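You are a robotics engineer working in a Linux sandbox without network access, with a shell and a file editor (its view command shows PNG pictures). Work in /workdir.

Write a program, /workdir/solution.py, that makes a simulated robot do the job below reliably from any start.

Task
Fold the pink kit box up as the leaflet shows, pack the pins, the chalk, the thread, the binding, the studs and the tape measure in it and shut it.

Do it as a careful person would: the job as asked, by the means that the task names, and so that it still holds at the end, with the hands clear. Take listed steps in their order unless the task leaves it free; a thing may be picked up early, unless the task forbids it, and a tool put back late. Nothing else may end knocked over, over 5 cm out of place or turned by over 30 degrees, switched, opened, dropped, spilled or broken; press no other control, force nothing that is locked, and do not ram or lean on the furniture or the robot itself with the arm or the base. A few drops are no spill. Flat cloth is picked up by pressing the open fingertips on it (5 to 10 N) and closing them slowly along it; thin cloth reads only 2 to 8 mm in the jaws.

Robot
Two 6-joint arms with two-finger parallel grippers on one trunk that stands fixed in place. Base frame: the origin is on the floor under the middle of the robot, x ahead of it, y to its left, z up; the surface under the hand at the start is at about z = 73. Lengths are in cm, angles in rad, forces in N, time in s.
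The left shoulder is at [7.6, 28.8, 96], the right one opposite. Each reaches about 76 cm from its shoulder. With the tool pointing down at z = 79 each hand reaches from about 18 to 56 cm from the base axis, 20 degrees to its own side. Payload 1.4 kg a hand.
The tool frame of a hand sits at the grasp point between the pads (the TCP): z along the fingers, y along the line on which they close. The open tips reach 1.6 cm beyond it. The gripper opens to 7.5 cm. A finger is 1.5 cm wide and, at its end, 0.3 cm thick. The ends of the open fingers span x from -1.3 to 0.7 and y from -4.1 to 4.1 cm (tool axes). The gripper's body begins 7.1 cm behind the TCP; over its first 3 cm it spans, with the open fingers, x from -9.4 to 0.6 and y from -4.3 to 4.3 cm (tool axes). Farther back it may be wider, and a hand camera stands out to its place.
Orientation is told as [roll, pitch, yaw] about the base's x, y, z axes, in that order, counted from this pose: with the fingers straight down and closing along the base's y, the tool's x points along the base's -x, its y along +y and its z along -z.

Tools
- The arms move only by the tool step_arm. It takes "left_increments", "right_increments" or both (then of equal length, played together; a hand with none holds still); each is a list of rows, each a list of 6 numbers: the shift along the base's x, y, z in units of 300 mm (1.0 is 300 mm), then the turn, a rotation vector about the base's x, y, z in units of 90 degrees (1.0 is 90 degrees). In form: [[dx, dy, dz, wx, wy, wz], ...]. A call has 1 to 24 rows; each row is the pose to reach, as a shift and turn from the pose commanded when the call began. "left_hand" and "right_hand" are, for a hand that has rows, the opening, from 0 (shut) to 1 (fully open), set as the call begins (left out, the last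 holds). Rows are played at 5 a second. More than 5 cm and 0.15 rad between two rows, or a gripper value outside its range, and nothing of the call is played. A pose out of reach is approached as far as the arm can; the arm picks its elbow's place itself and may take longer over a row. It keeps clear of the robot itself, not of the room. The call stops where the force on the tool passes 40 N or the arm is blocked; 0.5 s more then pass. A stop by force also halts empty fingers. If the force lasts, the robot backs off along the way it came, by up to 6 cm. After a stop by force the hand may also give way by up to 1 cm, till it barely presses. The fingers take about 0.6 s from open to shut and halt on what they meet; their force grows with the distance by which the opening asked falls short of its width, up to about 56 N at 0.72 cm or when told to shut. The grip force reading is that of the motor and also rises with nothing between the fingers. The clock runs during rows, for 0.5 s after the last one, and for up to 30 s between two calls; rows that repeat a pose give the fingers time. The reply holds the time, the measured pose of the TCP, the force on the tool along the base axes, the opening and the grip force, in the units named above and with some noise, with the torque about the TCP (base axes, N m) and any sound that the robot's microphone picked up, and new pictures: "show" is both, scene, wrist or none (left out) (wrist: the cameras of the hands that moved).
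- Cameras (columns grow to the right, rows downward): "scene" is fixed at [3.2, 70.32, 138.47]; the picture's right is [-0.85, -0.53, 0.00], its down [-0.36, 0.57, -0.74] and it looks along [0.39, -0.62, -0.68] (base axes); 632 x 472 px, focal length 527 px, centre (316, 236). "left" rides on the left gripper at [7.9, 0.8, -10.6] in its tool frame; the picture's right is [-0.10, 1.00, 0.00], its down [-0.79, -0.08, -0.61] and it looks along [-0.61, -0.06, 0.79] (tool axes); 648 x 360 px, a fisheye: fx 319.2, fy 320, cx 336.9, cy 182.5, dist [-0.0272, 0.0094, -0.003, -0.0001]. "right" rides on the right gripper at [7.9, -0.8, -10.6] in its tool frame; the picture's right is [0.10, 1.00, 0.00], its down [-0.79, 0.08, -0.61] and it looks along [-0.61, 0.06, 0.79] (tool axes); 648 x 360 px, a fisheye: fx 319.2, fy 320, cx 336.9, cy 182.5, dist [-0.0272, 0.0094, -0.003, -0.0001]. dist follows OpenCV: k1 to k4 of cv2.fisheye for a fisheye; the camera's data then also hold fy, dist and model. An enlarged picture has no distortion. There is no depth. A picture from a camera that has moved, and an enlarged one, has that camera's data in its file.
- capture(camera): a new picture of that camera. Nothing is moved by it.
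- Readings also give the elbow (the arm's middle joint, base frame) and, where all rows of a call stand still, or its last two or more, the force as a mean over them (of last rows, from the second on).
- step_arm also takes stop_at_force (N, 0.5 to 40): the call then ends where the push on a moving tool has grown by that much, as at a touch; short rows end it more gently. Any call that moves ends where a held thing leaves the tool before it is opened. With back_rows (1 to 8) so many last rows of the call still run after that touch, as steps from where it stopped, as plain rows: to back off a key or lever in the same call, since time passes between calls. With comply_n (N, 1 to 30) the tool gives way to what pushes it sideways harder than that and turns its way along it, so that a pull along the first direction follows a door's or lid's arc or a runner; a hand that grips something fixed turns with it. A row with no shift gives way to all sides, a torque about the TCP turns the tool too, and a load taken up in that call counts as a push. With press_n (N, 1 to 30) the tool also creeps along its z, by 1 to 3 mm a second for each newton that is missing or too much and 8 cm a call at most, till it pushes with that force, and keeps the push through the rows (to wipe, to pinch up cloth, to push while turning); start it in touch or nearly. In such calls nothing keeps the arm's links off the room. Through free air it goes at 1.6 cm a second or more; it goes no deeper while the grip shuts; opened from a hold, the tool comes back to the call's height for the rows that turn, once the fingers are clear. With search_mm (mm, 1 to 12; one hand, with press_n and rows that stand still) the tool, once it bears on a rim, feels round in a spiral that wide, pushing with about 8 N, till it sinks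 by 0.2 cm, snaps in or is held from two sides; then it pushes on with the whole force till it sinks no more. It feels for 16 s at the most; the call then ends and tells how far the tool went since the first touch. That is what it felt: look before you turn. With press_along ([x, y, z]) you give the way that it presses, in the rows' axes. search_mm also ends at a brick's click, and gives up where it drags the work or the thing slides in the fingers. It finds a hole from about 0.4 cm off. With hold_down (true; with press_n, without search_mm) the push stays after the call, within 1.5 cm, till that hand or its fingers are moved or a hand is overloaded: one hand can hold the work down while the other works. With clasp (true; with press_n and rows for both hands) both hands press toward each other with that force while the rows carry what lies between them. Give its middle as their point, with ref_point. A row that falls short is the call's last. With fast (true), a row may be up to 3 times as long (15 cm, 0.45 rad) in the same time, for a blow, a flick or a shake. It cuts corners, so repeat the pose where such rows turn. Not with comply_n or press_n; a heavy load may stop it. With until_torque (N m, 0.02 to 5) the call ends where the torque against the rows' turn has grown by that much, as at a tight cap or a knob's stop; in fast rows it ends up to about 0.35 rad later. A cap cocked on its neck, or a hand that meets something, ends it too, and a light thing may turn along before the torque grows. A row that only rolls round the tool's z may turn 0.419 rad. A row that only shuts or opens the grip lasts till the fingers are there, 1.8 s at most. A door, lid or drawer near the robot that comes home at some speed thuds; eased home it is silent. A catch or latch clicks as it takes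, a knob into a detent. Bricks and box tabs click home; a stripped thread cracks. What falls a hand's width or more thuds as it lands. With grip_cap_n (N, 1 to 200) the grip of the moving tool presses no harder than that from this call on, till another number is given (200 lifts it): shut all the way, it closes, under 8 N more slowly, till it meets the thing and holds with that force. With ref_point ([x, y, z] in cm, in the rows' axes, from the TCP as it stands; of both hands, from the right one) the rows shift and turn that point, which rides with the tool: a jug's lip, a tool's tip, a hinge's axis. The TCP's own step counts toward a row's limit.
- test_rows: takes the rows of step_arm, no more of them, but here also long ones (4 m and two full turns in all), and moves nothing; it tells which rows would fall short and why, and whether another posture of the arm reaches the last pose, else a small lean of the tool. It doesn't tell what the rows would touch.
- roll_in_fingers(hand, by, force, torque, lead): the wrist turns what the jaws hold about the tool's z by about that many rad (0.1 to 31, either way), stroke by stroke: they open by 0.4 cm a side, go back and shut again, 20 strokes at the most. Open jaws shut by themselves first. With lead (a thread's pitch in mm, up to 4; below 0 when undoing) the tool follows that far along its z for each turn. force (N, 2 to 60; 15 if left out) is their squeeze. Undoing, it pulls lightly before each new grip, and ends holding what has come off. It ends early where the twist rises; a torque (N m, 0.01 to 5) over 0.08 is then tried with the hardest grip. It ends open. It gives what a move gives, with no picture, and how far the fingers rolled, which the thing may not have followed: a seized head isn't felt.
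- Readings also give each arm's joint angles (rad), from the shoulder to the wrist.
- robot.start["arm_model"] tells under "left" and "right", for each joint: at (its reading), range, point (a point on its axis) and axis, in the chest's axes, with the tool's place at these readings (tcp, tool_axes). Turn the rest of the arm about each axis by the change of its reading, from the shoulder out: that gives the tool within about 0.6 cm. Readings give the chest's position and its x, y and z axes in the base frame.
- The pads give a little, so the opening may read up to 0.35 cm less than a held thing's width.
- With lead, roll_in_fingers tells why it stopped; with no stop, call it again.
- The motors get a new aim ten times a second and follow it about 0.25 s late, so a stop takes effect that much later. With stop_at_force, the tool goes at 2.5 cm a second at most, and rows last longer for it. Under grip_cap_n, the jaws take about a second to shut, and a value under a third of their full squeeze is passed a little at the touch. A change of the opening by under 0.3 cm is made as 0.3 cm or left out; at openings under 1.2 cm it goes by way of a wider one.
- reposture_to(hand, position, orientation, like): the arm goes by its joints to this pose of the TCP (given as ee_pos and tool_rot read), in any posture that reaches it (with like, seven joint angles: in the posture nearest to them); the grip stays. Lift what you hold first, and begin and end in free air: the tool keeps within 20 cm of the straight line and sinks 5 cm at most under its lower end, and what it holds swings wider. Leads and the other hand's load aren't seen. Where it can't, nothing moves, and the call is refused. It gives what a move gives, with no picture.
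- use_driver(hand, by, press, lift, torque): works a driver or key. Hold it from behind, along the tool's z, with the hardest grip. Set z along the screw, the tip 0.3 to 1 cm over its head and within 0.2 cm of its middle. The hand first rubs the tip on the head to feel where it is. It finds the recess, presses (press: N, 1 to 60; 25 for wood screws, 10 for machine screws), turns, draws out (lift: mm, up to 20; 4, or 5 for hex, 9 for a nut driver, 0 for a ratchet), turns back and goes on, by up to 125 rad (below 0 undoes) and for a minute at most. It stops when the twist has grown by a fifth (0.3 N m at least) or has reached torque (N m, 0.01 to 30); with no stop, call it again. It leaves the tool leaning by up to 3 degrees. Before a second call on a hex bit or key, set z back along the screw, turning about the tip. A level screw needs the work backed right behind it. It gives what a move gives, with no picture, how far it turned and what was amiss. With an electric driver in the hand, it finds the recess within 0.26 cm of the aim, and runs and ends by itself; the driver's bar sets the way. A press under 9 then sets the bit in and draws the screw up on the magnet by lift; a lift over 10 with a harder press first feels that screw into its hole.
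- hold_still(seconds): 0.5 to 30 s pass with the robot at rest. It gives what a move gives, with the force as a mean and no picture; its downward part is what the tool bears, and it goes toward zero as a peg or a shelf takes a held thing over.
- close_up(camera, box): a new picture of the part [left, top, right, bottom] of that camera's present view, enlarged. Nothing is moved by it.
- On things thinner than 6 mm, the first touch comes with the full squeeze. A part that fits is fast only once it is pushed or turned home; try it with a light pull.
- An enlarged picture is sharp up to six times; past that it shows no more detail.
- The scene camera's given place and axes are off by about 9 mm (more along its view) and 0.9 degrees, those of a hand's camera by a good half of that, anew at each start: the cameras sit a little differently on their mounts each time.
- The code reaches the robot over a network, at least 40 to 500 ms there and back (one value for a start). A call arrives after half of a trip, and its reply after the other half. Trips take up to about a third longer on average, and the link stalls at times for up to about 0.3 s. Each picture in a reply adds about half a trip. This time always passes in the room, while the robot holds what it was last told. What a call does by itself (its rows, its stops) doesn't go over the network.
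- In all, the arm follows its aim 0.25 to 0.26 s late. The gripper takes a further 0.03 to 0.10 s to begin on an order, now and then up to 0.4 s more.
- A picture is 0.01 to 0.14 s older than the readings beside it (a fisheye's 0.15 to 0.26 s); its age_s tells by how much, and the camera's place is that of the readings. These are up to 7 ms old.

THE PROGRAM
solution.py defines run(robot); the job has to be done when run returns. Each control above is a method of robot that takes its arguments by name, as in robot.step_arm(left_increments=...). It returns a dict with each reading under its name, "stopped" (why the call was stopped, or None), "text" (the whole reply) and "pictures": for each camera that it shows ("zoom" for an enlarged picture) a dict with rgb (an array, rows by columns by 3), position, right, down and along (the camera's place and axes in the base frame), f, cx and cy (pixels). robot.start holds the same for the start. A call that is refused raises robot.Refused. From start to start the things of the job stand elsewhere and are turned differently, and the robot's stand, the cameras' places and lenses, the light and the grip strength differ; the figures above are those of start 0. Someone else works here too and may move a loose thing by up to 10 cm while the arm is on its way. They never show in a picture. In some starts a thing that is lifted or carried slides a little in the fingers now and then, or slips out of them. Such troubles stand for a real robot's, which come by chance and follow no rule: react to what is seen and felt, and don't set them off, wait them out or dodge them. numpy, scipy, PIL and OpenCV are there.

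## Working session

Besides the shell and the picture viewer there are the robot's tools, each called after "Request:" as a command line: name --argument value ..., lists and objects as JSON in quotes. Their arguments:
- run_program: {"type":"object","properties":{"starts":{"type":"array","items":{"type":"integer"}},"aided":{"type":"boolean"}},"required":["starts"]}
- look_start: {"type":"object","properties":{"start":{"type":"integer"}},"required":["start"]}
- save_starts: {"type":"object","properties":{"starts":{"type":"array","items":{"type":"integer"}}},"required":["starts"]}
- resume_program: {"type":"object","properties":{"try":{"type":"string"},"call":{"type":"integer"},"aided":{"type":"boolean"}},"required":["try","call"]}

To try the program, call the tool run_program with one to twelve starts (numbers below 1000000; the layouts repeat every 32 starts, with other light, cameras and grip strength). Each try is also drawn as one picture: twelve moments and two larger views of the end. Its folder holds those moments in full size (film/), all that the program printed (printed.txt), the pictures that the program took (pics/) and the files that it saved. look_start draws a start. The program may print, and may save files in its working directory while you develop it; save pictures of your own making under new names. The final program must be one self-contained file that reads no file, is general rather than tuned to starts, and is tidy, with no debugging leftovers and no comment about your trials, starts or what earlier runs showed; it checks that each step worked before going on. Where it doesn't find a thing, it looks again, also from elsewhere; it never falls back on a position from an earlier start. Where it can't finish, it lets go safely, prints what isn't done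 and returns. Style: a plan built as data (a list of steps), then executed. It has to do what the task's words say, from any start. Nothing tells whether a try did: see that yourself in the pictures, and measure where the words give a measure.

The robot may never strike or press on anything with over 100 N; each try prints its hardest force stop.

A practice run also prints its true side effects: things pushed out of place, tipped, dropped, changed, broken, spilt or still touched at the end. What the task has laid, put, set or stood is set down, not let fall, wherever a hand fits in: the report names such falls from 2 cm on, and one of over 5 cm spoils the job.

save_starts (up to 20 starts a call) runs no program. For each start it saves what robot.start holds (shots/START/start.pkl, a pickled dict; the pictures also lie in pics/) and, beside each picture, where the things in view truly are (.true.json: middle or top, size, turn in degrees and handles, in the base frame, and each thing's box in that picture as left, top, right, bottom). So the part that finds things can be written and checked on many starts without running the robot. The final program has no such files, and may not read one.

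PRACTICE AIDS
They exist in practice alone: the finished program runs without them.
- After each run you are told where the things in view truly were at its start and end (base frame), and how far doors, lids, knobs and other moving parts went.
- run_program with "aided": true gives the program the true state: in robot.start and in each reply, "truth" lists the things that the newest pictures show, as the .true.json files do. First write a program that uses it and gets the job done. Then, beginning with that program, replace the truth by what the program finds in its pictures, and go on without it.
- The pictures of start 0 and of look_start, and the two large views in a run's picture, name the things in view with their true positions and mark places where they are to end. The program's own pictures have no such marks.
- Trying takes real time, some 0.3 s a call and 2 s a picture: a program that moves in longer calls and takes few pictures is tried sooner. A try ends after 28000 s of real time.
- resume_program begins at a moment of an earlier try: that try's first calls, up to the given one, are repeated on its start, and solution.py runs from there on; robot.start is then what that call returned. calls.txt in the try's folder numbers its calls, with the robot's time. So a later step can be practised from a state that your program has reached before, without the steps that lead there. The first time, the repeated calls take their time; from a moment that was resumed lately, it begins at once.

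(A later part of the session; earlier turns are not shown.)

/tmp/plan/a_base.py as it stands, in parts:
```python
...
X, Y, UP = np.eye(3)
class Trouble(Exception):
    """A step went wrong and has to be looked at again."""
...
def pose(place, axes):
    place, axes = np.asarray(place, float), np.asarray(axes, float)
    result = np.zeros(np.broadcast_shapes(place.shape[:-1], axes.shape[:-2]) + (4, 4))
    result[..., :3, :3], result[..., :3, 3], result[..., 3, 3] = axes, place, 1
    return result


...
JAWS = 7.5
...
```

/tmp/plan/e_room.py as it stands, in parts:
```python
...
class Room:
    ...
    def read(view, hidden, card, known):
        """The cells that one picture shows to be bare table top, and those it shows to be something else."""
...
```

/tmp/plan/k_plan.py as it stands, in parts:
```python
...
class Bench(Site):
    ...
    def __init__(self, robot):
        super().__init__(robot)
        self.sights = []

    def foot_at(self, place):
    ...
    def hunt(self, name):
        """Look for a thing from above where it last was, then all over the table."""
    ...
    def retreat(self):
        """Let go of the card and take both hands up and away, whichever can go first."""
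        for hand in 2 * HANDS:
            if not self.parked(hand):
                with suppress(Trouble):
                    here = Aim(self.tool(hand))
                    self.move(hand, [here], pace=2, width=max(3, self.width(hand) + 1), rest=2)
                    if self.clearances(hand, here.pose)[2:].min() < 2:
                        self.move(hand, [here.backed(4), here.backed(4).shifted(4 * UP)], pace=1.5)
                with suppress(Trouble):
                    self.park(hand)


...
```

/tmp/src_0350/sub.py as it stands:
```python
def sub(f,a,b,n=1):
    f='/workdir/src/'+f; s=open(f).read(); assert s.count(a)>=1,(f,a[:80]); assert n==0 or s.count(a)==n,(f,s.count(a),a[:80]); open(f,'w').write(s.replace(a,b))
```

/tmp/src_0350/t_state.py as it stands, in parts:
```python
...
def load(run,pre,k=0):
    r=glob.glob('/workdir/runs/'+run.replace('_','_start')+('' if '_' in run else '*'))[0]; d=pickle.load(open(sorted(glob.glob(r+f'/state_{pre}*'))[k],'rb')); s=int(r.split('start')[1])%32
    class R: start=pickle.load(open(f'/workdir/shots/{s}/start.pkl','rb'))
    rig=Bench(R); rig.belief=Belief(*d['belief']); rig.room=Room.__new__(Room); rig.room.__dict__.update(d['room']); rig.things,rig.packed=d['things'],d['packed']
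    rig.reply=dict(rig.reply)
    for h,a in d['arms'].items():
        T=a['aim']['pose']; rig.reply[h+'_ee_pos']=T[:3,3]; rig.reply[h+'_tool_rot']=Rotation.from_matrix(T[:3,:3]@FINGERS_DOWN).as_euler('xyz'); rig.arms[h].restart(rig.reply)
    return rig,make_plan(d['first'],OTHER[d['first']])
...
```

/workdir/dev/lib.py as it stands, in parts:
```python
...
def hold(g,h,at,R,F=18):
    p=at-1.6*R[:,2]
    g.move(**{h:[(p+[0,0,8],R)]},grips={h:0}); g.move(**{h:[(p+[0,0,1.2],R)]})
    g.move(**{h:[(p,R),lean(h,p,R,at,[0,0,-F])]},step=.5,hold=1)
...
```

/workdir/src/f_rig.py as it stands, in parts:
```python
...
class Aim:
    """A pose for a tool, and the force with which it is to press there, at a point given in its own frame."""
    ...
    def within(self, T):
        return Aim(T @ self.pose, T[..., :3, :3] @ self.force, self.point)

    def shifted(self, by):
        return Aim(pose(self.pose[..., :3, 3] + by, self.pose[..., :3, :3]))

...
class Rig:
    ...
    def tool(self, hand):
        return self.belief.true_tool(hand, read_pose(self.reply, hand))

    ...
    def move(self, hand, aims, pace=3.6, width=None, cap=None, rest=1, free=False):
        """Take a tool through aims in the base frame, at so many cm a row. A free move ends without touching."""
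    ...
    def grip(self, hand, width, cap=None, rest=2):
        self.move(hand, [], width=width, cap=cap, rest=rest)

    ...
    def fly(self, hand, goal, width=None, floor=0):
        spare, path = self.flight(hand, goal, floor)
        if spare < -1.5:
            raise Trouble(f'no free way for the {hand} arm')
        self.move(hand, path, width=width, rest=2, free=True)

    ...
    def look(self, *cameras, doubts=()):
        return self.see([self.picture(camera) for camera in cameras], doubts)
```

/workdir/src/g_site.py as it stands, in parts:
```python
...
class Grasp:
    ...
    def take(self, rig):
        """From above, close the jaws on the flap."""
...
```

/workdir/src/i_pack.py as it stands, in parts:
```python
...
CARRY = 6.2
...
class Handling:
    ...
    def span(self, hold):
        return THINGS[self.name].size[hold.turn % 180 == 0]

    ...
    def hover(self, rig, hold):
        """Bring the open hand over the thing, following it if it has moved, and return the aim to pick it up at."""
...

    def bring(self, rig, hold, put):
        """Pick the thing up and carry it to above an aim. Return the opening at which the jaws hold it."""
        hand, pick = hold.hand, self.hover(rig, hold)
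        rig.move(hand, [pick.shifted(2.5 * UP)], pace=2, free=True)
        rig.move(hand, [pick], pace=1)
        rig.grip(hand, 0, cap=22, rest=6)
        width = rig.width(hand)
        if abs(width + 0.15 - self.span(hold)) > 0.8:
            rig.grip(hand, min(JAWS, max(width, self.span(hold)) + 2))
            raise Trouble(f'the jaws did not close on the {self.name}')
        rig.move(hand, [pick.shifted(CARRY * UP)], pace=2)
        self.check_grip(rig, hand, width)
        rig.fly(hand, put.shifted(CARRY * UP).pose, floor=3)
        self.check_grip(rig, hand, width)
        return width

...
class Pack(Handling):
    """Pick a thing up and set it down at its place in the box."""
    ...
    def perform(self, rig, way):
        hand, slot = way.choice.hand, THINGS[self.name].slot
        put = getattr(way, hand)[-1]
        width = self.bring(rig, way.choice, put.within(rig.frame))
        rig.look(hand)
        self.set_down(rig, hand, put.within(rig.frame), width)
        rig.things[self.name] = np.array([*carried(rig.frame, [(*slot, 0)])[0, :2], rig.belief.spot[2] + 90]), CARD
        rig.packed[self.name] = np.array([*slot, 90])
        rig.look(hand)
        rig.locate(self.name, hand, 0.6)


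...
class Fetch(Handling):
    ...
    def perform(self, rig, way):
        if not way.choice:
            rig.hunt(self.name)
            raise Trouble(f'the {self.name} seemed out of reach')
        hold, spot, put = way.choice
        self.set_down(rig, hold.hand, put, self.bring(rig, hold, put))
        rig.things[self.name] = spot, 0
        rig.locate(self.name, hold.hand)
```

```bash
cd /workdir; ./det 104_109 -t 4 3 | tail -60; cat runs/104_start109/printed.txt | tail -12
```

```text
625 see ls 0.96 (40,29,-177) e[-0.2 0.6 0.6]
628 == 4 turning in the right front ear (-1, 155) 2.0
641 see r 1.00 (39,29,-177) e[-0.3 0.6 0.7]
644 STOP stopped in row 6 (right hand): the force on the tool passed its limit at 40 N  []
While turning in the right front ear: stopped in row 6 (right hand): the force on the tool passed its limit at 40 N 
710 see llrrs 0.91 (40,29,-177) e[-0.3 0.4 0.7]
713 == 4 turning in the right front ear (-1, 155) 2.0
719 see r 1.00 (40,29,-177) e[-0.3 0.6 0.8]
--
969 see lr 0.88 (40,29,-177) e[-0.2 0.6 1.6] fw=47/49 iw=26/20
972 == 8 locking the inner wall ([5.0, -8.2], 1, 0) 1.5
979 see r 0.93 (40,29,-178) e[-0.2 0.5 1.4]
991 see l 0.95 (40,29,-178) e[-0.2 0.5 1.5]
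1015 STOP stopped in row 11 (right hand): the arm was blocked (hand on something outside) []
1039 ['heard: click, click']
1048 see lrs 0.94 (40,29,-177) e[-0.2 0.4 0.5] fw=89/89 wt=80/82 iw=100/97 lfe=88/90
1052 == 9 turning in the right back ear (-1, 155) 2.0
--
1624 see l 0.86 (37,5,2) e[0.1 0.6 0.8]
1667 see ls 0.85 (36,4,2) e[0.2 0.6 1.5] lf=59/59
1671 == 20 packing the pins Hold(hand='right', pitch=-24, turn=180, cant=4) 2.0
1680 thing pins True [0.04, 0.85] [0.8 1. 1.1] 
While packing the pins: the jaws did not close on the pins
1762 see llrrs 0.90 (36,4,1) e[0.2 0.5 1.5]
1765 == 20 packing the pins Hold(hand='right', pitch=-24, turn=180, cant=4) 2.0
1771 thing pins True [0.04, 0.91] [0.6 0.9 1.2] 
--
1899 see r 0.88 (36,4,1) e[0.4 0.5 0.5]
1899 thing binding True [0.03, 0.14] [0.3 0.3 0.9] [-6.9 3.6 90.4]
1902 == 28 packing the studs Hold(hand='right', pitch=0, turn=90, cant=0) 2.0
1911 thing studs True [0.03] [1.6 1. -0. ] 
1915 STOP stopped in row 3 (right hand): the force on the tool passed its limit at 40 N  []
While packing the studs: stopped in row 3 (right hand): the force on the tool passed its limit at 40 N 
1986 see llrrs 0.91 (36,4,1) e[0.2 0.4 0.6]
1993 == 28 packing the studs Hold(hand='right', pitch=0, turn=90, cant=-4) 2.0
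1999 thing studs True [0.03] [1. 1. -0.] 
--
2028 see r 1.00 (36,4,1) e[0.2 0.5 0.6]
2028 thing studs True [0.08] [0.3 0.3 0. ] [-0.1 -3.1 -5.3]
2031 == 30 packing the tape measure Hold(hand='right', pitch=0, turn=90, cant=0) 1.8
2042 thing tape measure True [0.05] [0.7 1.3 -0. ] 
2059 STOP None ['right hand out of reach, approached as far as the arm can: row 2 (row 2: joint 4 at its end (1 is at the shoulder); short by 0.8 cm and 0.087 rad)']
While packing the tape measure: the arm fell short
2061 ['heard: thud']
2126 see llrrs 0.91 (36,4,1) e[0.2 0.4 0.6]
2132 == 30 packing the tape measure Hold(hand='right', pitch=0, turn=90, cant=0) 1.8
2140 thing tape measure False [] [15.6 -15.6 0. ] 1 
2145 thing tape measure True [0.07] [0. -1.5 0. ] 1 [1.5 -5.7 -20.8]
While packing the tape measure: the tape measure lay elsewhere
2215 see llrrs 0.90 (36,4,1) e[0.2 0.4 0.6]
2222 == 31 raising the back wall ([0, 0], 1, 0) 1.4
2226 see r 0.90 (36,4,1) e[0.2 0.6 0.5]
--
2313 see rs 0.89 (36,4,0) e[0.1 0.4 1.2] bw=45/90? l=12/11
2316 == 32 shutting the lid ([0, 0], 1, 0) 1.4
2323 see r 0.98 (36,4,0) e[0.1 0.5 1.2]
2347 see rs 0.99 (36,4,0) e[0.1 0.6 1.3] bw=91/90 l=56/57 lbe=86/90
2407 see rls 0.98 (36,5,1) e[0.1 0.4 0.8] l=91/93 lf=86/86
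The box is folded, packed and shut.
cpu 159
While folding the right side: the arm fell short
While turning in the right front ear: stopped in row 6 (right hand): the force on the tool passed its limit at 40 N (the readings are from after the stop); the commanded pose is now the measured one
While packing the pins: the jaws did not close on the pins
While packing the studs: stopped in row 3 (right hand): the force on the tool passed its limit at 40 N (the readings are from after the stop); the commanded pose is now the measured one
While packing the tape measure: the arm fell short
While packing the tape measure: the tape measure lay elsewhere
The box is folded, packed and shut.
cpu 159
```

```bash
cd /workdir; ./det 104_114 -t 4 2 | tail -40; echo; ./det 104_115 -t 4 2 | tail -40; grep -n "THINGS" -A10 src/e_room.py | head -40
```

```text
1414 see r 0.93 (39,2,11) e[0.4 -0.2 -0.2]
1414 thing pins True [0.13, 0.16] [0.5 -0.1 -0.7] [-6.2 -3. 450.5]
1417 == 22 packing the chalk Hold(hand='right', pitch=-12, turn=0, cant=0) 1.7
1420 thing chalk True [0.05, 0.34] [0.4 -1. -0.5] 
While packing the chalk: the jaws did not close on the chalk
1497 see llrrs 0.84 (38,2,11) e[0.3 -0.2 -0.4] lf=57/58
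1503 == 22 packing the chalk Hold(hand='right', pitch=-12, turn=0, cant=0) 2.0
1510 thing chalk True [0.08] [0.6 -0.7 1.1] 
1513 thing chalk True [0.13, 0.64] [0.4 -0.7 0.2] 
While packing the chalk: the jaws did not close on the chalk
1588 see llrrs 0.83 (39,2,11) e[0.3 -0.3 -0.4]
1593 == 22 packing the chalk Hold(hand='right', pitch=-12, turn=0, cant=0) 2.0
1600 thing chalk True [0.04, 0.79] [0.3 -0.7 1.4] 
While packing the chalk: the jaws did not close on the chalk
1675 see llrrs 0.83 (39,2,11) e[0.3 -0.2 -0.5]
1681 == 22 packing the chalk Hold(hand='right', pitch=-12, turn=0, cant=0) 2.0
--
1760 see r 0.86 (39,2,11) e[0.3 -0.3 -0.4]
1760 thing binding True [0.04] [0.4 -0.3 0.6] [-6.3 3.9 450. ]
1762 == 28 packing the studs Hold(hand='right', pitch=0, turn=90, cant=-7) 2.0
1772 thing studs True [0.03] [0.5 -0.6 0. ] 
While packing the studs: the studs lay elsewhere
1834 see llrrs 0.85 (39,2,11) e[0.3 -0.3 -0.5]
1840 == 28 packing the studs Hold(hand='right', pitch=0, turn=90, cant=-10) 2.0
--
2032 see rs 0.94 (37,6,4) e[0.4 -0.1 -0. ] bw=44/0? l=12/11
2034 == 32 shutting the lid ([0, 0], 1, 0) 1.9
2040 see r 0.98 (37,6,4) e[0.5 -0.1 -0.3]
2061 see rs 0.96 (37,6,4) e[0.5 -0.1 -0.2] bw=91/90 l=60/60 lbe=87/90
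2113 see rls 0.97 (37,7,4) e[0.6 -0.2 -0.9] l=92/94 lf=86/86
The box is folded, packed and shut.

749 see lr 0.84 !lfe15/31 (34,35,-167) e[-0.6 0.4 0.8] fw=47/49 iw=26/20
754 == 8 locking the inner wall ([5.0, -8.2], 1, 0) 0.8
765 see r 0.80 (34,35,-167) e[-0.6 0.4 0.7]
776 see l 0.89 (34,35,-167) e[-0.6 0.4 0.6]
818 ['heard: click, click']
827 see lrs 0.96 (34,35,-168) e[-0.6 0.3 0.4] fw=90/89 wt=80/85 iw=100/94 ls=91/89 lfe=88/90
--
1348 see l 0.95 (32,14,3) e[-0.5 0.4 0.5] wt=84/84?
1369 see l 0.79 !rbe16/33 (32,14,2) e[-0.5 0.4 0.5] lf=25/10
1372 == 16 folding the lid flap ([0.0, 28.2], 1, 0) 2.0
1377 see l 0.85 (32,14,2) e[-0.5 0.5 0.4] lf=13/10
1420 see ls 0.96 (32,12,2) e[-0.5 0.5 0.5]
1424 == 15 lifting the lid flap ([0.0, 28.2], 1, 0) 2.0
--
1528 see r 0.89 (33,12,3) e[-0.3 0.3 -0.2]
1528 thing pins True [0.15, 0.22] [-0.4 0.4 2.3] [-6.1 -2.9 91.5]
1531 == 22 packing the chalk Hold(hand='left', pitch=0, turn=180, cant=10) 2.0
1542 thing chalk True [0.05] [-0.4 0.1 -0.9] 
While packing the chalk: the chalk lay elsewhere
1613 see llrrs 0.93 !lbe8/20 (33,12,3) e[-0.4 0.5 -0.1] lf=55/59
1624 == 22 packing the chalk Hold(hand='right', pitch=-24, turn=180, cant=0) 2.0
1628 thing chalk True [0.05] [-0.5 0.4 1.1] 
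1650 thing chalk True [0.05, 0.11, 0.18] [-0.4 0.5 0.6] 
While packing the chalk: the chalk slipped out
1722 see llrrs 0.90 (33,12,3) e[-0.4 0.5 -0.1] lf=52/59
1728 == 22 packing the chalk Hold(hand='right', pitch=-24, turn=180, cant=0) 2.0
1733 thing chalk True [0.04] [-0.4 0.4 1.1] 
1754 thing chalk True [0.05, 0.11, 0.16] [-0.4 0.5 -0.1] 
While packing the chalk: the chalk slipped out
1826 see llrrs 0.91 !lbe10/21 (33,12,3) e[-0.3 0.5 -0.1] lf=52/59
1837 == 22 packing the chalk Hold(hand='left', pitch=0, turn=180, cant=10) 2.0
13:THINGS = {
14-    'pins': Thing((5.4, 3.6, 1.8), False, (-0.35, 0.53), (-6.1, -3.2)),
15-    'chalk': Thing((5.0, 4.0, 1.7), False, (0.28, -1.25), (5.85, 3.7)),
16-    'thread': Thing((5.6, 3.8, 1.9), False, (-0.5, -0.53), (5.95, -3.2)),
17-    'binding': Thing((5.4, 3.4, 1.8), False, (0.48, 0.55), (-6.2, 3.7)),
18-    'studs': Thing((4.5, 4.5, 1.8), True, (-0.65, -0.02), (-0.1, -3.2)),
19-    'tape measure': Thing((4.8, 4.8, 1.8), True, (1.15, -0.12), (-0.3, 3.7))}
20-GREY = np.array([0.08, -0.06])
21-BOARD = 0.9
22-# Nearer to the robot than this the table may end, and a wooden floor is hard to tell from it.
23-FRONT = 28
```

```bash
cd /workdir; cat src/a_base.py; cat src/sub.py
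```

```text
"""Fold the pink kit box, pack the six things into it and shut it.

Lengths are in cm, forces in N, and angles in degrees except for the arms' joints.
A pose is a 4 x 4 matrix; most functions also take stacks of them.
"""
import re
from collections import Counter
from contextlib import suppress
from copy import copy
from dataclasses import dataclass, field, replace
from functools import cached_property, lru_cache, reduce
from itertools import groupby, product

import cv2
import numpy as np
from scipy import ndimage, sparse
from scipy.optimize import least_squares
from scipy.sparse.csgraph import dijkstra
from scipy.spatial.transform import Rotation

TABLE = 73.0
HANDS = ('left', 'right')
SIGN = {'left': 1, 'right': -1}
OTHER = {'left': 'right', 'right': 'left'}
X, Y, UP = np.eye(3)


class Trouble(Exception):
    """A step went wrong and has to be looked at again."""


class Halted(Trouble):
    """An arm met too much resistance."""


# ---------------------------------------------------------------- geometry

def dot(a, b):
    return np.einsum('...i,...i->...', a, b)


def norm(v):
    return np.sqrt(dot(v, v))


def unit(v):
    return v / (norm(v)[..., None] + 1e-12)


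def polar(angle):
    return np.stack([np.cos(np.radians(angle)), np.sin(np.radians(angle))], -1)


def wrap(angle):
    return (angle + 180) % 360 - 180


def turned(rotvec):
    return Rotation.from_rotvec(rotvec).as_matrix()


def rot(axis, angle):
    return turned(np.radians(angle) * np.asarray(axis, float))


def pose(place, axes):
    place, axes = np.asarray(place, float), np.asarray(axes, float)
    result = np.zeros(np.broadcast_shapes(place.shape[:-1], axes.shape[:-2]) + (4, 4))
    result[..., :3, :3], result[..., :3, 3], result[..., 3, 3] = axes, place, 1
    return result


def axes_of(z, x):
    """Axes with the given z, and with x as near as it can be to the given one."""
    z = unit(np.asarray(z, float))
    x = unit(x - z * dot(x, z)[..., None])
    return np.stack([x, np.cross(z, x), z], -1)


def lying(spot):
    """The pose of something that lies on the table at (x, y, yaw)."""
    spot = np.asarray(spot, float)
    (c, s), zero = np.moveaxis(polar(spot[..., 2]), -1, 0), 0 * spot[..., 0]
    return pose(np.stack([spot[..., 0], spot[..., 1], zero + TABLE], -1),
                axes_of(np.stack([zero, zero, zero + 1], -1), np.stack([c, s, zero], -1)))


def carried(T, points):
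    """Points given in the frame T, in the outer frame."""
    return np.asarray(points, float) @ np.swapaxes(T[..., :3, :3], -1, -2) + T[..., None, :3, 3]


def twisted(T, twist):
    """The pose T shifted by twist[:3] and turned about its own origin by twist[3:]."""
    return pose(T[..., :3, 3] + twist[..., :3], turned(twist[..., 3:]) @ T[..., :3, :3])


def twist_to(start, end):
    turn = end[..., :3, :3] @ np.swapaxes(start[..., :3, :3], -1, -2)
    return np.concatenate([end[..., :3, 3] - start[..., :3, 3], Rotation.from_matrix(turn).as_rotvec()], -1)


# ---------------------------------------------------------------- the arms

SHOULDER = {hand: np.array([6.0, 30.0 * SIGN[hand], 96.0]) for hand in HANDS}
NECK, UPPER, FORE, WRIST, HAND, CRANK = 2.0, 26.4, 25.22, 7.4, 16.65, 4.35
ELBOW_BEND = 0.24
TIP = 1.6
JAWS = 7.5
LIMITS = np.array([[-2.58, 3.02], [-1.536, 2.059], [0.36, 3.054], [-1.536, 1.536], [0.035, 3.107], [-2.059, 2.059]]).T
STIFFNESS = np.array([8000, 8000, 8000, 1000, 1000, 1000.0])
FRICTION = np.radians([0.13, 0.33, 0.3, 0.25, 0.2, 0.28])
LINK_MASS = np.array([1.47, 0.98, 0.47, 0.4, 0.75])
MAX_LEAN = 8.7
FINGERS_DOWN = np.diag([-1.0, 1.0, -1.0])

# Balls (x, y, z, radius) in the tool frame that wrap the open gripper, its wrist and its camera.
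BALLS = np.array([(x, s * y, z, r) for s in (1, -1) for x, y, z, r in (
    (0, 4, 0.4, 1.6), (-1, 4, -3, 2.5), (-0.8, 4.7, -5.9, 2.8), (-4.6, 4.4, -4.8, 2.7), (-7.9, 4.95, -6.65, 2.5))]
    + [(-CRANK, 0, -9, 4.5), (-CRANK, 0, -13, 3.3), (-CRANK, 0, -HAND, 3.4),
       (8.6, 0.8, -12.4, 2.2), (4.8, 0, -12.4, 1.7), (1, 0, -13, 1.8)])
BEAM_MIDDLE, BEAM_HALF = np.array([0, 0, 82.8]), np.array([15.4, 43, 3])


def joints(hand, T):
    """The joint angles that put the tool at T; out of reach, the elbow's lies beyond its limit."""
    x, z = T[..., :3, 0], T[..., :3, 2]
    wrist = T[..., :3, 3] - HAND * z - CRANK * x - SHOULDER[hand]
    ahead = unit(wrist * (1, 1, 0))
    across = np.cross(UP, ahead)
    sideways = dot(z, across)
    link = unit(z - across * sideways[..., None])
    end = wrist - WRIST * link
    out, up = dot(end, ahead) - NECK, end[..., 2]
    span = np.hypot(out, up) + 1e-9
    upper = np.arctan2(up, out) + np.arccos(np.clip((UPPER ** 2 + span ** 2 - FORE ** 2) / (2 * UPPER * span), -1, 1))
    fore = np.arctan2(up - UPPER * np.sin(upper), out - UPPER * np.cos(upper))
    pitch = np.arctan2(link[..., 2], dot(link, ahead))
    pitch = np.where(pitch > 1.6, pitch - 2 * np.pi, pitch)
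    x0 = np.cross(across, link)
    return np.stack([-SIGN[hand] * np.arctan2(ahead[..., 1], ahead[..., 0]), np.pi / 2 - upper,
                     ELBOW_BEND + upper - fore, fore - pitch - ELBOW_BEND,
                     np.pi / 2 + SIGN[hand] * np.arcsin(np.clip(sideways, -1, 1)),
                     -SIGN[hand] * np.arctan2(dot(x, np.cross(z, x0)), dot(x, x0))], -1)


def chain(hand, q):
    """The tool's pose, and a point and the axis of each joint, at the joint angles q."""
    s, q = SIGN[hand], np.moveaxis(q, -1, 0)[..., None]
    ahead = X * np.cos(q[0]) - s * Y * np.sin(q[0])
    across = np.cross(UP, ahead)
    pitches = np.pi / 2 - np.cumsum([q[1], q[2] - ELBOW_BEND, q[3] + ELBOW_BEND], 0)
    upper, fore, link = ahead * np.cos(pitches) + UP * np.sin(pitches)
    points = SHOULDER[hand] + np.cumsum([0 * ahead, NECK * ahead, UPPER * upper, FORE * fore, WRIST * link, 0 * ahead], 0)
    z = link * np.sin(q[4]) - s * across * np.cos(q[4])
    x0 = np.cross(across, link)
    x = x0 * np.cos(q[5]) - s * np.cross(z, x0) * np.sin(q[5])
    axes = [0 * ahead - s * UP, across, across, across, -s * x0, -s * z]
    return pose(points[5] + HAND * z + CRANK * x, axes_of(z, x)), np.stack(list(points), -2), np.stack(axes, -2)


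PARKED = {hand: chain(hand, np.array([0.0, -0.2, 1.75, 0.85, np.pi / 2, 0]))[0] for hand in HANDS}


def leaned(hand, q, point, force):
    """The joint angles to command so that the soft arm, held at q, presses with this force at this point.

    Also how far beyond the tool the whole force takes the command; no more than MAX_LEAN of that is given.
    """
    T, points, axes = chain(hand, q)
    give = dot(np.cross(axes, point[..., None, :] - points), force[..., None, :]) / STIFFNESS
    shift = norm(chain(hand, q + give)[0][..., :3, 3] - T[..., :3, 3])
    return q + give * np.minimum(1, MAX_LEAN / (shift + 1e-9))[..., None], shift


def balls(hand, T):
    return carried(T, BALLS[:, :3] * (1, SIGN[hand], 1))


def box_distance(offsets):
    return norm(np.maximum(offsets, 0)) + np.minimum(reduce(np.maximum, np.moveaxis(offsets, -1, 0)), 0)


def trunk_gap(hand, T):
    """The gap between the gripper and the robot's beam and shoulders."""
    at = balls(hand, T)
    beam = box_distance(abs(at - BEAM_MIDDLE) - BEAM_HALF)
    shoulder = box_distance(np.stack([np.hypot(at[..., 0] - 7, abs(at[..., 1]) - 30) - 5.8, abs(at[..., 2] - 96) - 10], -1))
    return (np.minimum(beam, shoulder) - BALLS[:, 3]).min(-1)


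def off_the_trunk(hand, T):
    """The pose T, shifted away from the trunk if the robot would refuse it as too near."""
    for _ in range(3):
        gap, *beside = trunk_gap(hand, twisted(T, 0.1 * np.eye(4, 6, -1)))
        T = twisted(T, np.r_[unit(np.array(beside) - gap) * max(0, 0.6 - gap), 0, 0, 0])
    return T


def joint_room(q):
    return np.minimum(q - LIMITS[0], LIMITS[1] - q).min(-1)


def within_limits(q):
    """Joint angles that the arm can take; an elbow that is too straight bends without tilting the hand."""
    q = q + max(0, LIMITS[0, 2] + 0.005 - q[2]) * np.array([0, -0.5, 1, -0.5, 0, 0])
    return np.clip(q, LIMITS[0] + 0.005, LIMITS[1] - 0.005)


MOTOR = 3.3
ARM_RADII = np.r_[BALLS[:, 3], MOTOR, MOTOR, np.full(14, 3.6)]


def motor_balls(hand, points, axes):
    """The middles of the balls that wrap the motor standing out from the wrist, given the arm's joints."""
    return points[..., 4:5, :] + SIGN[hand] * axes[..., 4:5, :] * np.array([[4.5], [7]])


def arm_balls(hand, T):
    """The middles of the balls that wrap the whole arm; their sizes are ARM_RADII."""
    _, points, axes = chain(hand, joints(hand, T))
    stops = np.r_[np.linspace(1.1, 1.85, 6), np.linspace(2, 3, 7), 3.5]
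    links = np.maximum(0, 1 - abs(stops[:, None] - np.arange(6))) @ points
    return np.concatenate([balls(hand, T), motor_balls(hand, points, axes), links], -2)


def arms_gap(hand, T, other_T):
    """The gap between one arm with its tool at T and the other with its tool at other_T."""
    own, other = arm_balls(hand, T), arm_balls(OTHER[hand], other_T)
    return (norm(own[..., None, :] - other[..., None, :, :]) - ARM_RADII[:, None] - ARM_RADII).min((-1, -2))


def finger_slice(height, width, count=2):
    """Points on the inner and outer faces of both fingers, so far above their tips."""
    back = np.interp(height, (0, 1.05, 3.25, 5.2, 6.2, 6.65), (-0.65, -1.35, -3.35, -5.35, -7.35, -9.4))
    return np.array([[(x, s * (width / 2 + y), TIP - height) for x in np.linspace(back, 0.6, count)
                      for y in (0, 0.25 + 0.344 * min(height, 6.7))] for s in (1, -1)])


@lru_cache
def gripper_skin(width):
    """Points (x, y, z, radius) on the gripper, opened this wide, from 2.5 cm above its tips on."""
    skin = [(*point, 0) for height, count in ((3, 4), (4, 4), (5, 5), (5.8, 6), (6.65, 8), (7.8, 8))
            for point in finger_slice(height, width, count).reshape(-1, 3)]
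    skin += [(x, y, TIP - h, 0) for x in np.linspace(-9.4, 0.6, 7) for y in np.linspace(-4.4, 4.4, 5) for h in (8.4, 10.3)]
    skin += [(-CRANK, 0, TIP - h, 3) for h in (13, 16, 19, 22)] + [(x, 0, -12.2, 1) for x in (0, 1.5, 3, 4.5, 6)]
    return np.array(skin + [(8.3, 0, -12, 2.6)])

def sub(f,a,b,n=1):
    f='/workdir/src/'+f; s=open(f).read(); assert s.count(a)>=1,(f,a[:80]); assert n==0 or s.count(a)==n,(f,s.count(a),a[:80]); open(f,'w').write(s.replace(a,b))
```

```bash
cd /workdir; sed -n 1,95p src/e_room.py
```

```text
# ---------------------------------------------------------------- the table and what is on it

@dataclass(frozen=True)
class Thing:
    """Something to pack: its size, its colour as log_colour gives it, and its place in the box."""
    size: tuple
    round: bool
    colour: tuple
    slot: tuple


THINGS = {
    'pins': Thing((5.4, 3.6, 1.8), False, (-0.35, 0.53), (-6.1, -3.2)),
    'chalk': Thing((5.0, 4.0, 1.7), False, (0.28, -1.25), (5.85, 3.7)),
    'thread': Thing((5.6, 3.8, 1.9), False, (-0.5, -0.53), (5.95, -3.2)),
    'binding': Thing((5.4, 3.4, 1.8), False, (0.48, 0.55), (-6.2, 3.7)),
    'studs': Thing((4.5, 4.5, 1.8), True, (-0.65, -0.02), (-0.1, -3.2)),
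    'tape measure': Thing((4.8, 4.8, 1.8), True, (1.15, -0.12), (-0.3, 3.7))}
GREY = np.array([0.08, -0.06])
BOARD = 0.9
# Nearer to the robot than this the table may end, and a wooden floor is hard to tell from it.
FRONT = 28

CELL, CORNER = 0.5, np.array([-10.0, -70.0])
PLANE = np.stack(np.meshgrid(CORNER[0] + CELL * np.arange(220), CORNER[1] + CELL * np.arange(320), TABLE, indexing='ij'), -1)[:, :, 0]


def painted(polygons):
    """A map of the table's cells that lie in any of these convex polygons."""
    mask = np.zeros(PLANE.shape[:2], np.uint8)
    for polygon in polygons:
        cells = ((np.asarray(polygon)[:, :2] - CORNER) / CELL)[:, ::-1]
        cv2.fillConvexPoly(mask, cv2.convexHull(np.round(16 * cells).astype(np.int32)), 1, shift=4)
    return mask > 0


def signed_distance(mask):
    return CELL * (ndimage.distance_transform_edt(~mask) - ndimage.distance_transform_edt(mask))


def grown(mask, by):
    """The mask widened by so many cm, or narrowed if that is negative."""
    return signed_distance(mask) <= by if mask.any() else mask


def lookup(chart, points):
    cells = np.moveaxis((points[..., :2] - CORNER) / CELL, -1, 0)
    return ndimage.map_coordinates(chart, cells, order=1, mode='nearest')


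def outlines(frames):
    return [carried(T, [(*corner, 0) for corner in BLANK[name].outline]) for T, name in zip(frames, PANELS)]


def likely_spots(view, image, angles, near, count=4):
    """The spots at which the box, folded like this, best matches the pink in a picture."""
    evidence = np.nan_to_num(sample(image, view.project(PLANE)) - 0.5).astype(np.float32)
    middle = np.array(PLANE.shape[:2]) // 2
    matches = []
    for yaw in range(-180, 180, 4):
        shapes = [view.origin + (p - view.origin) * (view.origin[2] - TABLE) / (view.origin[2] - p[:, 2:])
                  for p in outlines(lying((*near, yaw)) @ fold(angles))]
        shadow = painted([p[:, :2] - near + PLANE[tuple(middle)][:2] for p in shapes]).astype(np.uint8)
        kernel = (shadow - 0.5 * (cv2.dilate(shadow, np.ones((9, 9))) - shadow)).astype(np.float32)
        scores = cv2.filter2D(evidence, -1, kernel, borderType=cv2.BORDER_CONSTANT)
        matches.append((scores.max(), *PLANE[np.unravel_index(scores.argmax(), scores.shape)][:2], yaw))
    spots = []
    for _, *spot in sorted(matches, reverse=True):
        if all(abs(wrap(spot[2] - other[2])) > 20 for other in spots):
            spots.append(np.array(spot))
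    return spots[:count]


def thing_corners(thing, spot, foot):
    rim = polar(np.arange(0, 360, 15)) if thing.round else np.array([(1, 1), (1, -1), (-1, -1), (-1, 1)])
    return carried(lying(spot), [(*xy, foot + z) for xy in rim * thing.size[:2] / 2 for z in (0, thing.size[2])])


def patches_of(rgb, thing):
    """The pixels of the largest patches of a thing's colour; first where it is full, then also where glare pales it."""
    *colours, bright = log_colour(rgb)
    colours, hue = np.stack(colours, -1) - GREY, thing.colour - GREY
    strength, aside = colours @ hue / (hue @ hue), abs(colours @ (unit(hue)[::-1] * (1, -1)))
    shaded_pink = (colours[..., 0] > 0.3) & (abs(colours[..., 1]) < 0.2) & ((colours[..., 0] < 0.75) | (bright < 4.2))
    for core, rim, spread in ((0.62, 0.48, 12), (0.52, 0.33, 90)):
        mask = ndimage.binary_opening((strength > core) & (aside < 0.17) & ~shaded_pink, np.ones((2, 2)))
        mask = ndimage.binary_dilation(mask, iterations=spread, mask=(strength > rim) & (aside < 0.24) & ~shaded_pink)
        labels, count = ndimage.label(ndimage.binary_dilation(mask, iterations=3))
        for label in 1 + np.argsort(-np.bincount(labels[mask], minlength=count + 1)[1:])[:3]:
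            yield np.argwhere(mask & (labels == label))[:, ::-1]


def find_thing(view, thing, foot_at):
    """Fit a thing to patches of its colour till one fits well; a list of (miss in cm, spot, height of its foot)."""
```

```bash
cd /workdir; cat > /tmp/e1.py <<'EOF'
import sys; sys.path.insert(0,'/workdir/src')
from sub import sub
s=open('/workdir/src/i_pack.py').read()
a=s.index('    def bring(self, rig, hold, put):'); b=s.index('@dataclass(frozen=True)\nclass Pack(')
s=s[:a]+'''    def take(self, rig, hold):
        """Close the jaws on the thing, and return it as the hand's load."""
        hand, pick = hold.hand, self.hover(rig, hold)
        rig.move(hand, [pick.shifted(2.5 * UP)], pace=2, free=True)
        rig.move(hand, [pick], pace=1)
        rig.grip(hand, 0, cap=22, rest=6)
        width = rig.width(hand)
        if abs(width + 0.15 - self.span(hold)) > 0.8:
            rig.grip(hand, min(JAWS, max(width, self.span(hold)) + 2))
            raise Trouble(f'the jaws did not close on the {self.name}')
        rig.load = Load(self.name, hand, pick, width)
        return rig.load


'''+s[b:]
open('/workdir/src/i_pack.py','w').write(s)
sub('i_pack.py','''@dataclass(frozen=True)
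class Handling:''','''@dataclass(frozen=True)
class Load:
    """A thing in a hand: the aim at which it was picked up, and the opening at which the jaws hold it."""
    name: str
    hand: str
    pick: Aim
    width: float

    def check(self, rig):
        if rig.width(self.hand) < self.width - 1:
            rig.load = None
            rig.hunt(self.name)
            raise Trouble(f'the {self.name} slipped out')

    def plumb(self, rig, height):
        """The aim straight above or below the hand, so much higher than where the thing was picked up."""
        here = Aim(rig.tool(self.hand))
        return here.shifted((self.pick.pose[2, 3] + height - here.pose[2, 3]) * UP)

    def bring(self, rig, put):
        """Lift the thing and carry it to above an aim."""
        rig.move(self.hand, [self.plumb(rig, CARRY)], pace=2)
        self.check(rig)
        rig.fly(self.hand, put.shifted(CARRY * UP).pose, floor=3)
        self.check(rig)

    def set_down(self, rig, put):
        rig.move(self.hand, [put.shifted(2.2 * UP)], pace=1.5, free=True)
        rig.move(self.hand, [put], pace=0.6)
        self.check(rig)
        rig.grip(self.hand, self.width + 1)
        rig.load = None
        rig.move(self.hand, [put.shifted(CARRY * UP)], pace=2, rest=2)

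    def put_back(self, rig):
        """Set the thing down where it was picked up, or failing that right below the hand."""
        for _ in range(2):
            with suppress(Trouble):
                self.bring(rig, self.pick)
                self.set_down(rig, self.pick)
            if not rig.load:
                return
        self.set_down(rig, self.plumb(rig, 0))


@dataclass(frozen=True)
class Handling:''')
sub('i_pack.py','''        width = self.bring(rig, way.choice, put.within(rig.frame))
        rig.look(hand)
        self.set_down(rig, hand, put.within(rig.frame), width)
''','''        load = self.take(rig, way.choice)
        load.bring(rig, put.within(rig.frame))
        rig.look(hand)
        load.set_down(rig, put.within(rig.frame))
''')
sub('i_pack.py','''        self.set_down(rig, hold.hand, put, self.bring(rig, hold, put))
''','''        load = self.take(rig, hold)
        load.bring(rig, put)
        load.set_down(rig, put)
''')
sub('k_plan.py','''        self.sights = []
''','''        self.sights, self.load = [], None
''')
sub('k_plan.py','''        """Let go of the card and take both hands up and away, whichever can go first."""
''','''        """Put down what is carried, let go of the card and take both hands up and away, whichever can go first."""
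        if self.load:
            self.load.put_back(self)
''')
EOF
python3 /tmp/e1.py; ls runs/104_start114/state_2[12]*; src/dev.sh "DEV.update(stop=23,trace=[22],zooms=0)" 104_114 22
```

```text
runs/104_start114/state_22_1416.7.pkl
runs/104_start114/state_22_1503.0.pkl
runs/104_start114/state_22_1593.1.pkl
runs/104_start114/state_22_1680.8.pkl
2647 ../solution.py104_start114 state_22_1416.7.pkl call ['583', '1416.7', 's', 'hold_still']
```

Request:
resume_program --try "104_start114" --call 583 --aided true

```text
start 114: the program ran to its end; ended at 1722 s after 163 calls; force stops 0; side effects: none; picture: runs/106_start114/film.png
truly, at the start (base frame, cm): pink kit box middle [42.4, 15.1, 73.1], turned -88.0 degrees; pins middle [56.7, -8.7, 74.8], turned -57.0 degrees; pink kit box inside top [42.6, 15.1, 73.3], turned -88.0 degrees; chalk middle [53.6, -21.5, 74.7], turned -67.0 degrees; thread middle [41.0, -17.6, 74.8], turned -53.0 degrees; binding middle [45.8, -26.0, 74.8], turned -64.0 degrees; studs middle [61.4, -17.1, 74.8], turned -61.0 degrees; tape measure middle [49.0, -13.3, 74.8], turned -61.0 degrees; pink kit box right front ear middle [32.1, 1.7, 73.1], turned to -0.0 degrees (shut 90.0, open 0.0); pink kit box front wall middle [31.9, 14.8, 73.1], turned to -0.0 degrees (shut 90.0, open 0.0); pink kit box wall top middle [29.1, 14.7, 73.1], turned to -0.0 degrees (shut 90.0, open 0.0); pink kit box inner wall middle [26.4, 14.6, 73.1], turned to -0.0 degrees (shut 90.0, open 0.0); pink kit box right side middle [42.9, 2.0, 73.1], turned to 0.0 degrees (shut 90.0, open 0.0); pink kit box left front ear middle [31.3, 27.8, 73.1], turned to -0.0 degrees (shut 90.0, open 0.0); pink kit box right back ear middle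 [53.4, 2.4, 73.1], turned to 0.0 degrees (shut 90.0, open 0.0); pink kit box back wall middle [53.0, 15.5, 73.1], turned to -0.0 degrees (shut 90.0, open 0.0)
truly, at the end (base frame, cm): pink kit box middle [38.2, 2.4, 73.1], turned 11.0 degrees; pins middle [32.6, -1.8, 74.2], turned -78.0 degrees; pink kit box inside top [38.1, 2.6, 73.3], turned 11.0 degrees; chalk middle [43.1, 7.1, 74.1], turned -79.0 degrees; thread middle [41.1, -17.6, 74.8], turned -53.0 degrees; binding middle [44.4, -26.6, 74.8], turned -62.0 degrees; studs middle [61.4, -17.1, 74.8], turned -61.0 degrees; tape measure middle [49.0, -13.3, 74.8], turned -61.0 degrees; pink kit box right back ear middle [44.5, 11.6, 75.6], turned to 89.6 degrees (shut 90.0, open 0.0); pink kit box right side middle [48.6, 4.5, 75.6], turned to 89.0 degrees (shut 90.0, open 0.0); pink kit box right front ear middle [47.3, -3.8, 75.6], turned to 89.6 degrees (shut 90.0, open 0.0); pink kit box back wall middle [36.1, 12.8, 73.1], turned to 0.0 degrees (shut 90.0, open 0.0); pink kit box wall top middle [39.7, -5.3, 78.0], turned to 84.2 degrees (shut 90.0, open 0.0); pink kit box inner wall middle [39.6, -4.9, 75.7], turned to 94.9 degrees (shut 90.0, open 0.0); pink kit box front wall middle [39.8, -5.6, 75.6], turned to 89.4 degrees (shut 90.0, open 0.0); pink kit box left back ear middle [28.8, 8.7, 75.6], turned to 85.3 degrees (shut 90.0, open 0.0)
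truly, parts that move: pink kit box right front ear turns from 90 (shut) to 0 (open) degrees: -0 at the start, -18 to 154.2 on the way, 89.6 at the end; pink kit box front wall turns from 90 (shut) to 0 (open) degrees: -0 at the start, -0.2 to 90.6 on the way, 89.4 at the end; pink kit box wall top turns from 90 (shut) to 0 (open) degrees: -0 at the start, -0.9 to 85.1 on the way, 84.2 at the end; pink kit box inner wall turns from 90 (shut) to 0 (open) degrees: -0 at the start, -0.1 to 127.6 on the way, 94.9 at the end; pink kit box right side turns from 90 (shut) to 0 (open) degrees: 0 at the start, 0 to 144 on the way, 89 at the end; pink kit box left front ear turns from 90 (shut) to 0 (open) degrees: -0 at the start, -14.5 to 146.8 on the way, 89.6 at the end; pink kit box right back ear turns from 90 (shut) to 0 (open) degrees: 0 at the start, -18.4 to 154.3 on the way, 89.6 at the end; pink kit box back wall turns from 90 (shut) to 0 (open) degrees: -0 at the start, -2.1 to 0.1 on the way, 0 at the end
While packing the chalk: the jaws did not close on the chalk
While packing the chalk: the jaws did not close on the chalk
While packing the chalk: the jaws did not close on the chalk
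stopped
cpu 21
```

```bash
cd /workdir; sed -n 95,125p src/e_room.py
```

```text
    """Fit a thing to patches of its colour till one fits well; a list of (miss in cm, spot, height of its foot)."""
    ways, grid, fits = polar(np.arange(0, 360, 10)), PLANE[::2, ::2].reshape(-1, 3) + 2 * UP, []
    grid_pixels = view.project(grid)
    for pixels in patches_of(view.rgb, thing):
        if len(pixels) < 25 or not view.shows(pixels).all():
            continue
        extents = (pixels @ ways.T).max(0) + 0.5
        place = grid[norm(grid_pixels - (pixels.min(0) + pixels.max(0)) / 2).argmin()]
        if norm(place[:2]) > 80 or unit(view.origin - place)[2] < 0.35:
            continue
        foot, scale = foot_at(place), norm(place - view.origin) / view.focal[0]

        def misses(spot):
            """The patch should reach as far as the whole thing, but its sides may be too dark to show their colour."""
            reach = view.project(thing_corners(thing, spot, foot)) @ ways.T - extents
            top, whole = reach[1::2].max(0), reach.max(0)
            return scale * (0.85 * (np.maximum(top, 0) + np.minimum(whole, 0)) + 0.15 * whole)

        fit = min((least_squares(misses, (*place[:2], yaw), loss='cauchy', f_scale=0.12, x_scale=(1, 1, 20), max_nfev=20)
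                   for yaw in ((0,) if thing.round else (0, 45, 90, 135))), key=lambda fit: fit.cost)
        if norm(fit.x[:2] - place[:2]) < 4:
            fits.append((abs(fit.fun).mean(), fit.x, foot))
            if fits[-1][0] < 0.1:
                break
    return sorted(fits, key=lambda fit: fit[0])


class Room:
    """Maps of the table top, of the board on it, and of everything taller."""

    def __init__(self, sights, frames, places):
```

```bash
cd /workdir; ./det 106_114 | head -60; ls runs/106_start114/pics | head -40
```

```text
1418 == 22 packing the chalk Hold(hand='right', pitch=-12, turn=0, cant=0) 1.7
1422 thing chalk True [0.05, 0.37] [0.4 -1. 0.3] 
1424 * take:2020 [-0.3 0.3] 11.0 rfe=90 fw=89 wt=84 iw=95 rs=89 lfe=90 rw=94 r: F[-2 2 0] w6.62 off[0.1 0.1 0.2]
1426 * take:2021 [-0.3 0.3] 11.0 rfe=90 fw=89 wt=84 iw=95 rs=89 lfe=90 rw=94 r: F[-1 1 5] w6.62 off[-0.1 0.1 0.9]
1431 * take:2022 [-0.3 0.3] 11.0 rfe=90 fw=89 wt=84 iw=95 rs=89 lfe=90 rw=94 r: F[-2 1 1] w0.0 off[0.2 -0.2 0.7]
1433 * take:2025 [-0.3 0.3] 11.0 rfe=90 fw=89 wt=84 iw=95 rs=89 lfe=90 rw=94 r: F[-1 1 0] w5.94 off[-0. -0.1 -0.2]
While packing the chalk: the jaws did not close on the chalk
1435 * retr:2420 [-0.3 0.3] 11.0 rfe=90 fw=89 wt=84 iw=95 rs=89 lfe=90 rw=94 r: F[-4 1 0] w6.94 off[0.2 -0.1 -0. ]
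1438 * retr:2422 [-0.3 0.3] 11.0 rfe=90 fw=89 wt=84 iw=95 rs=89 lfe=90 rw=94 r: F[-1 0 -1] w6.94 off[-0.1 -0. -0.3]
1501 see llrrs 0.84 (38,2,11) e[0.3 -0.2 -0.5]
1507 == 22 packing the chalk Hold(hand='right', pitch=-12, turn=0, cant=0) 2.0
1514 thing chalk True [0.07] [0.5 -0.6 4.2] 
1517 thing chalk True [0.11, 0.64] [0.5 -0.8 0.9] 
1518 * take:2020 [-0.3 0.3] 11.0 fw=89 wt=84 iw=95 rs=89 ls=90 rw=94 lf=58 r: F[6 0 -1] w6.62 off[0. -0. 0.]
1520 * take:2021 [-0.3 0.3] 11.0 fw=89 wt=84 iw=95 rs=89 ls=90 rw=94 lf=58 r: F[-2 0 5] w6.62 off[0.1 -0. 1. ]
1526 * take:2022 [-0.3 0.3] 11.0 fw=89 wt=84 iw=95 rs=89 ls=90 rw=94 lf=58 r: F[-1 1 5] w0.0 off[0.2 0. 1. ]
1528 * take:2025 [-0.3 0.3] 11.0 fw=89 wt=84 iw=95 rs=89 ls=90 rw=94 lf=58 r: F[-1 0 5] w5.94 off[1.9 -0. 1.2]
While packing the chalk: the jaws did not close on the chalk
1530 * retr:2420 [-0.3 0.3] 11.0 fw=89 wt=84 iw=95 rs=89 ls=90 rw=94 lf=58 r: F[-2 0 0] w6.94 off[0.5 0.1 0.4]
1533 * retr:2422 [-0.3 0.3] 11.0 fw=89 wt=84 iw=95 rs=89 ls=90 rw=94 lf=58 r: F[-1 0 -1] w6.94 off[0. 0. -0.1]
1594 see llrrs 0.85 (39,2,11) e[0.3 -0.2 -0.5]
1600 == 22 packing the chalk Hold(hand='right', pitch=-12, turn=0, cant=0) 2.0
1607 thing chalk True [0.05, 0.79] [0.3 -0.6 1.4] 
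1608 * take:2020 [-0.3 0.3] 11.0 fw=89 wt=84 iw=95 rs=89 ls=90 rw=94 lf=58 r: F[5 -1 0] w6.7 off[-0.1 0.1 -0.1]
1610 * take:2021 [-0.3 0.3] 11.0 fw=89 wt=84 iw=95 rs=89 ls=90 rw=94 lf=58 r: F[-1 0 4] w6.7 off[0. 0. 1.]
1616 * take:2022 [-0.3 0.3] 11.0 fw=89 wt=84 iw=95 rs=89 ls=90 rw=94 lf=58 r: F[-3 -1 5] w0.0 off[0.2 -0.1 1. ]
1618 * take:2025 [-0.3 0.3] 11.0 fw=89 wt=84 iw=95 rs=89 ls=90 rw=94 lf=58 r: F[2 0 3] w5.98 off[1. 0. 0.9]
While packing the chalk: the jaws did not close on the chalk
1620 * retr:2420 [-0.3 0.3] 11.0 fw=89 wt=84 iw=95 rs=89 ls=90 rw=94 lf=58 r: F[0 0 -1] w7.0 off[0.3 0. 0.2]
1622 * retr:2422 [-0.3 0.3] 11.0 fw=89 wt=84 iw=95 rs=89 ls=90 rw=94 lf=58 r: F[0 1 -1] w7.0 off[0. -0.1 -0.1]
1684 see llrrs 0.85 (39,2,11) e[0.3 -0.3 -0.4] lf=56/58
1690 == 22 packing the chalk Hold(hand='right', pitch=-12, turn=0, cant=0) 2.0
1697 thing chalk True [0.1, 0.49] [0.3 -0.6 0.2] 
1699 * take:2020 [-0.3 0.3] 11.0 fw=89 wt=84 iw=95 rs=89 ls=90 rw=94 lf=58 r: F[-1 0 1] w6.7 off[0.1 0.1 -0.1]
1701 * take:2021 [-0.3 0.3] 11.0 fw=89 wt=84 iw=95 rs=89 ls=90 rw=94 lf=58 r: F[-1 1 6] w6.7 off[0. 0.1 1. ]
1705 * take:2022 [-0.3 0.3] 11.0 fw=89 wt=84 iw=95 rs=89 ls=90 rw=94 lf=58 r: F[-3 -1 -1] w3.94 off[-0.2 0.1 -0.2]
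1707 * brin:1943 [-0.3 0.3] 11.0 fw=89 wt=84 iw=95 rs=89 ls=90 rw=94 lf=58 r: F[0 0 -2] w3.94 off[-0.1 -0. -0.2]
1711 see r 0.85 (39,2,11) e[0.4 -0.2 -0.3] iw=100/95
1713 * set_:1949 [-0.3 0.3] 11.0 rfe=90 fw=89 wt=84 iw=95 rs=89 rbe=90 bw=0 lbe=85 r: F[-8 -4 1] w3.94 off[-0.1 -0.1 -0.1]
1715 * set_:1950 [-0.3 0.3] 11.0 rfe=90 fw=89 wt=84 iw=95 rs=89 rbe=90 bw=0 lbe=85 r: F[1 0 2] w3.94 off[0. -0. -0.1]
1717 * set_:1952 [-0.3 0.3] 11.0 rfe=90 fw=89 wt=84 iw=95 rs=89 rbe=90 bw=0 lbe=85 r: F[-4 -2 0] w4.94 off[-0. -0.1 -0.2]
1720 * set_:1954 [-0.3 0.3] 11.0 rfe=90 fw=89 wt=84 iw=95 rs=89 rbe=90 bw=0 lbe=85 r: F[-3 -2 0] w4.94 off[0.2 0.2 0.5]
1720 see r 0.88 (39,2,11) e[0.4 -0.2 -0.2]
1720 thing chalk True [0.2, 0.61] [0.6 -0.6 -0.7] [5.8 3.3 449.6]
stopped
cpu 21
641_right.json
641_right.png
643_scene.json
643_scene.png
644_right.json
644_right.png
646_scene.json
646_scene.png
647_right.json
647_right.png
649_scene.json
649_scene.png
650_right.json
650_right.png
652_scene.json
652_scene.png
653_right.json
653_right.png
655_scene.json
655_scene.png
656_right.json
656_right.png
658_scene.json
658_scene.png
659_right.json
659_right.png
664_left.json
664_left.png
668_left.json
668_left.png
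673_right.json
673_right.png
677_right.json
677_right.png
680_scene.json
680_scene.png
684_right.json
684_right.png
686_right.json
686_right.png
```

```bash
cd /workdir/runs/106_start114/pics; ../../../pz 641_right.png 644_right.png 647_right.png 650_right.png
```

```text
(no output)
```

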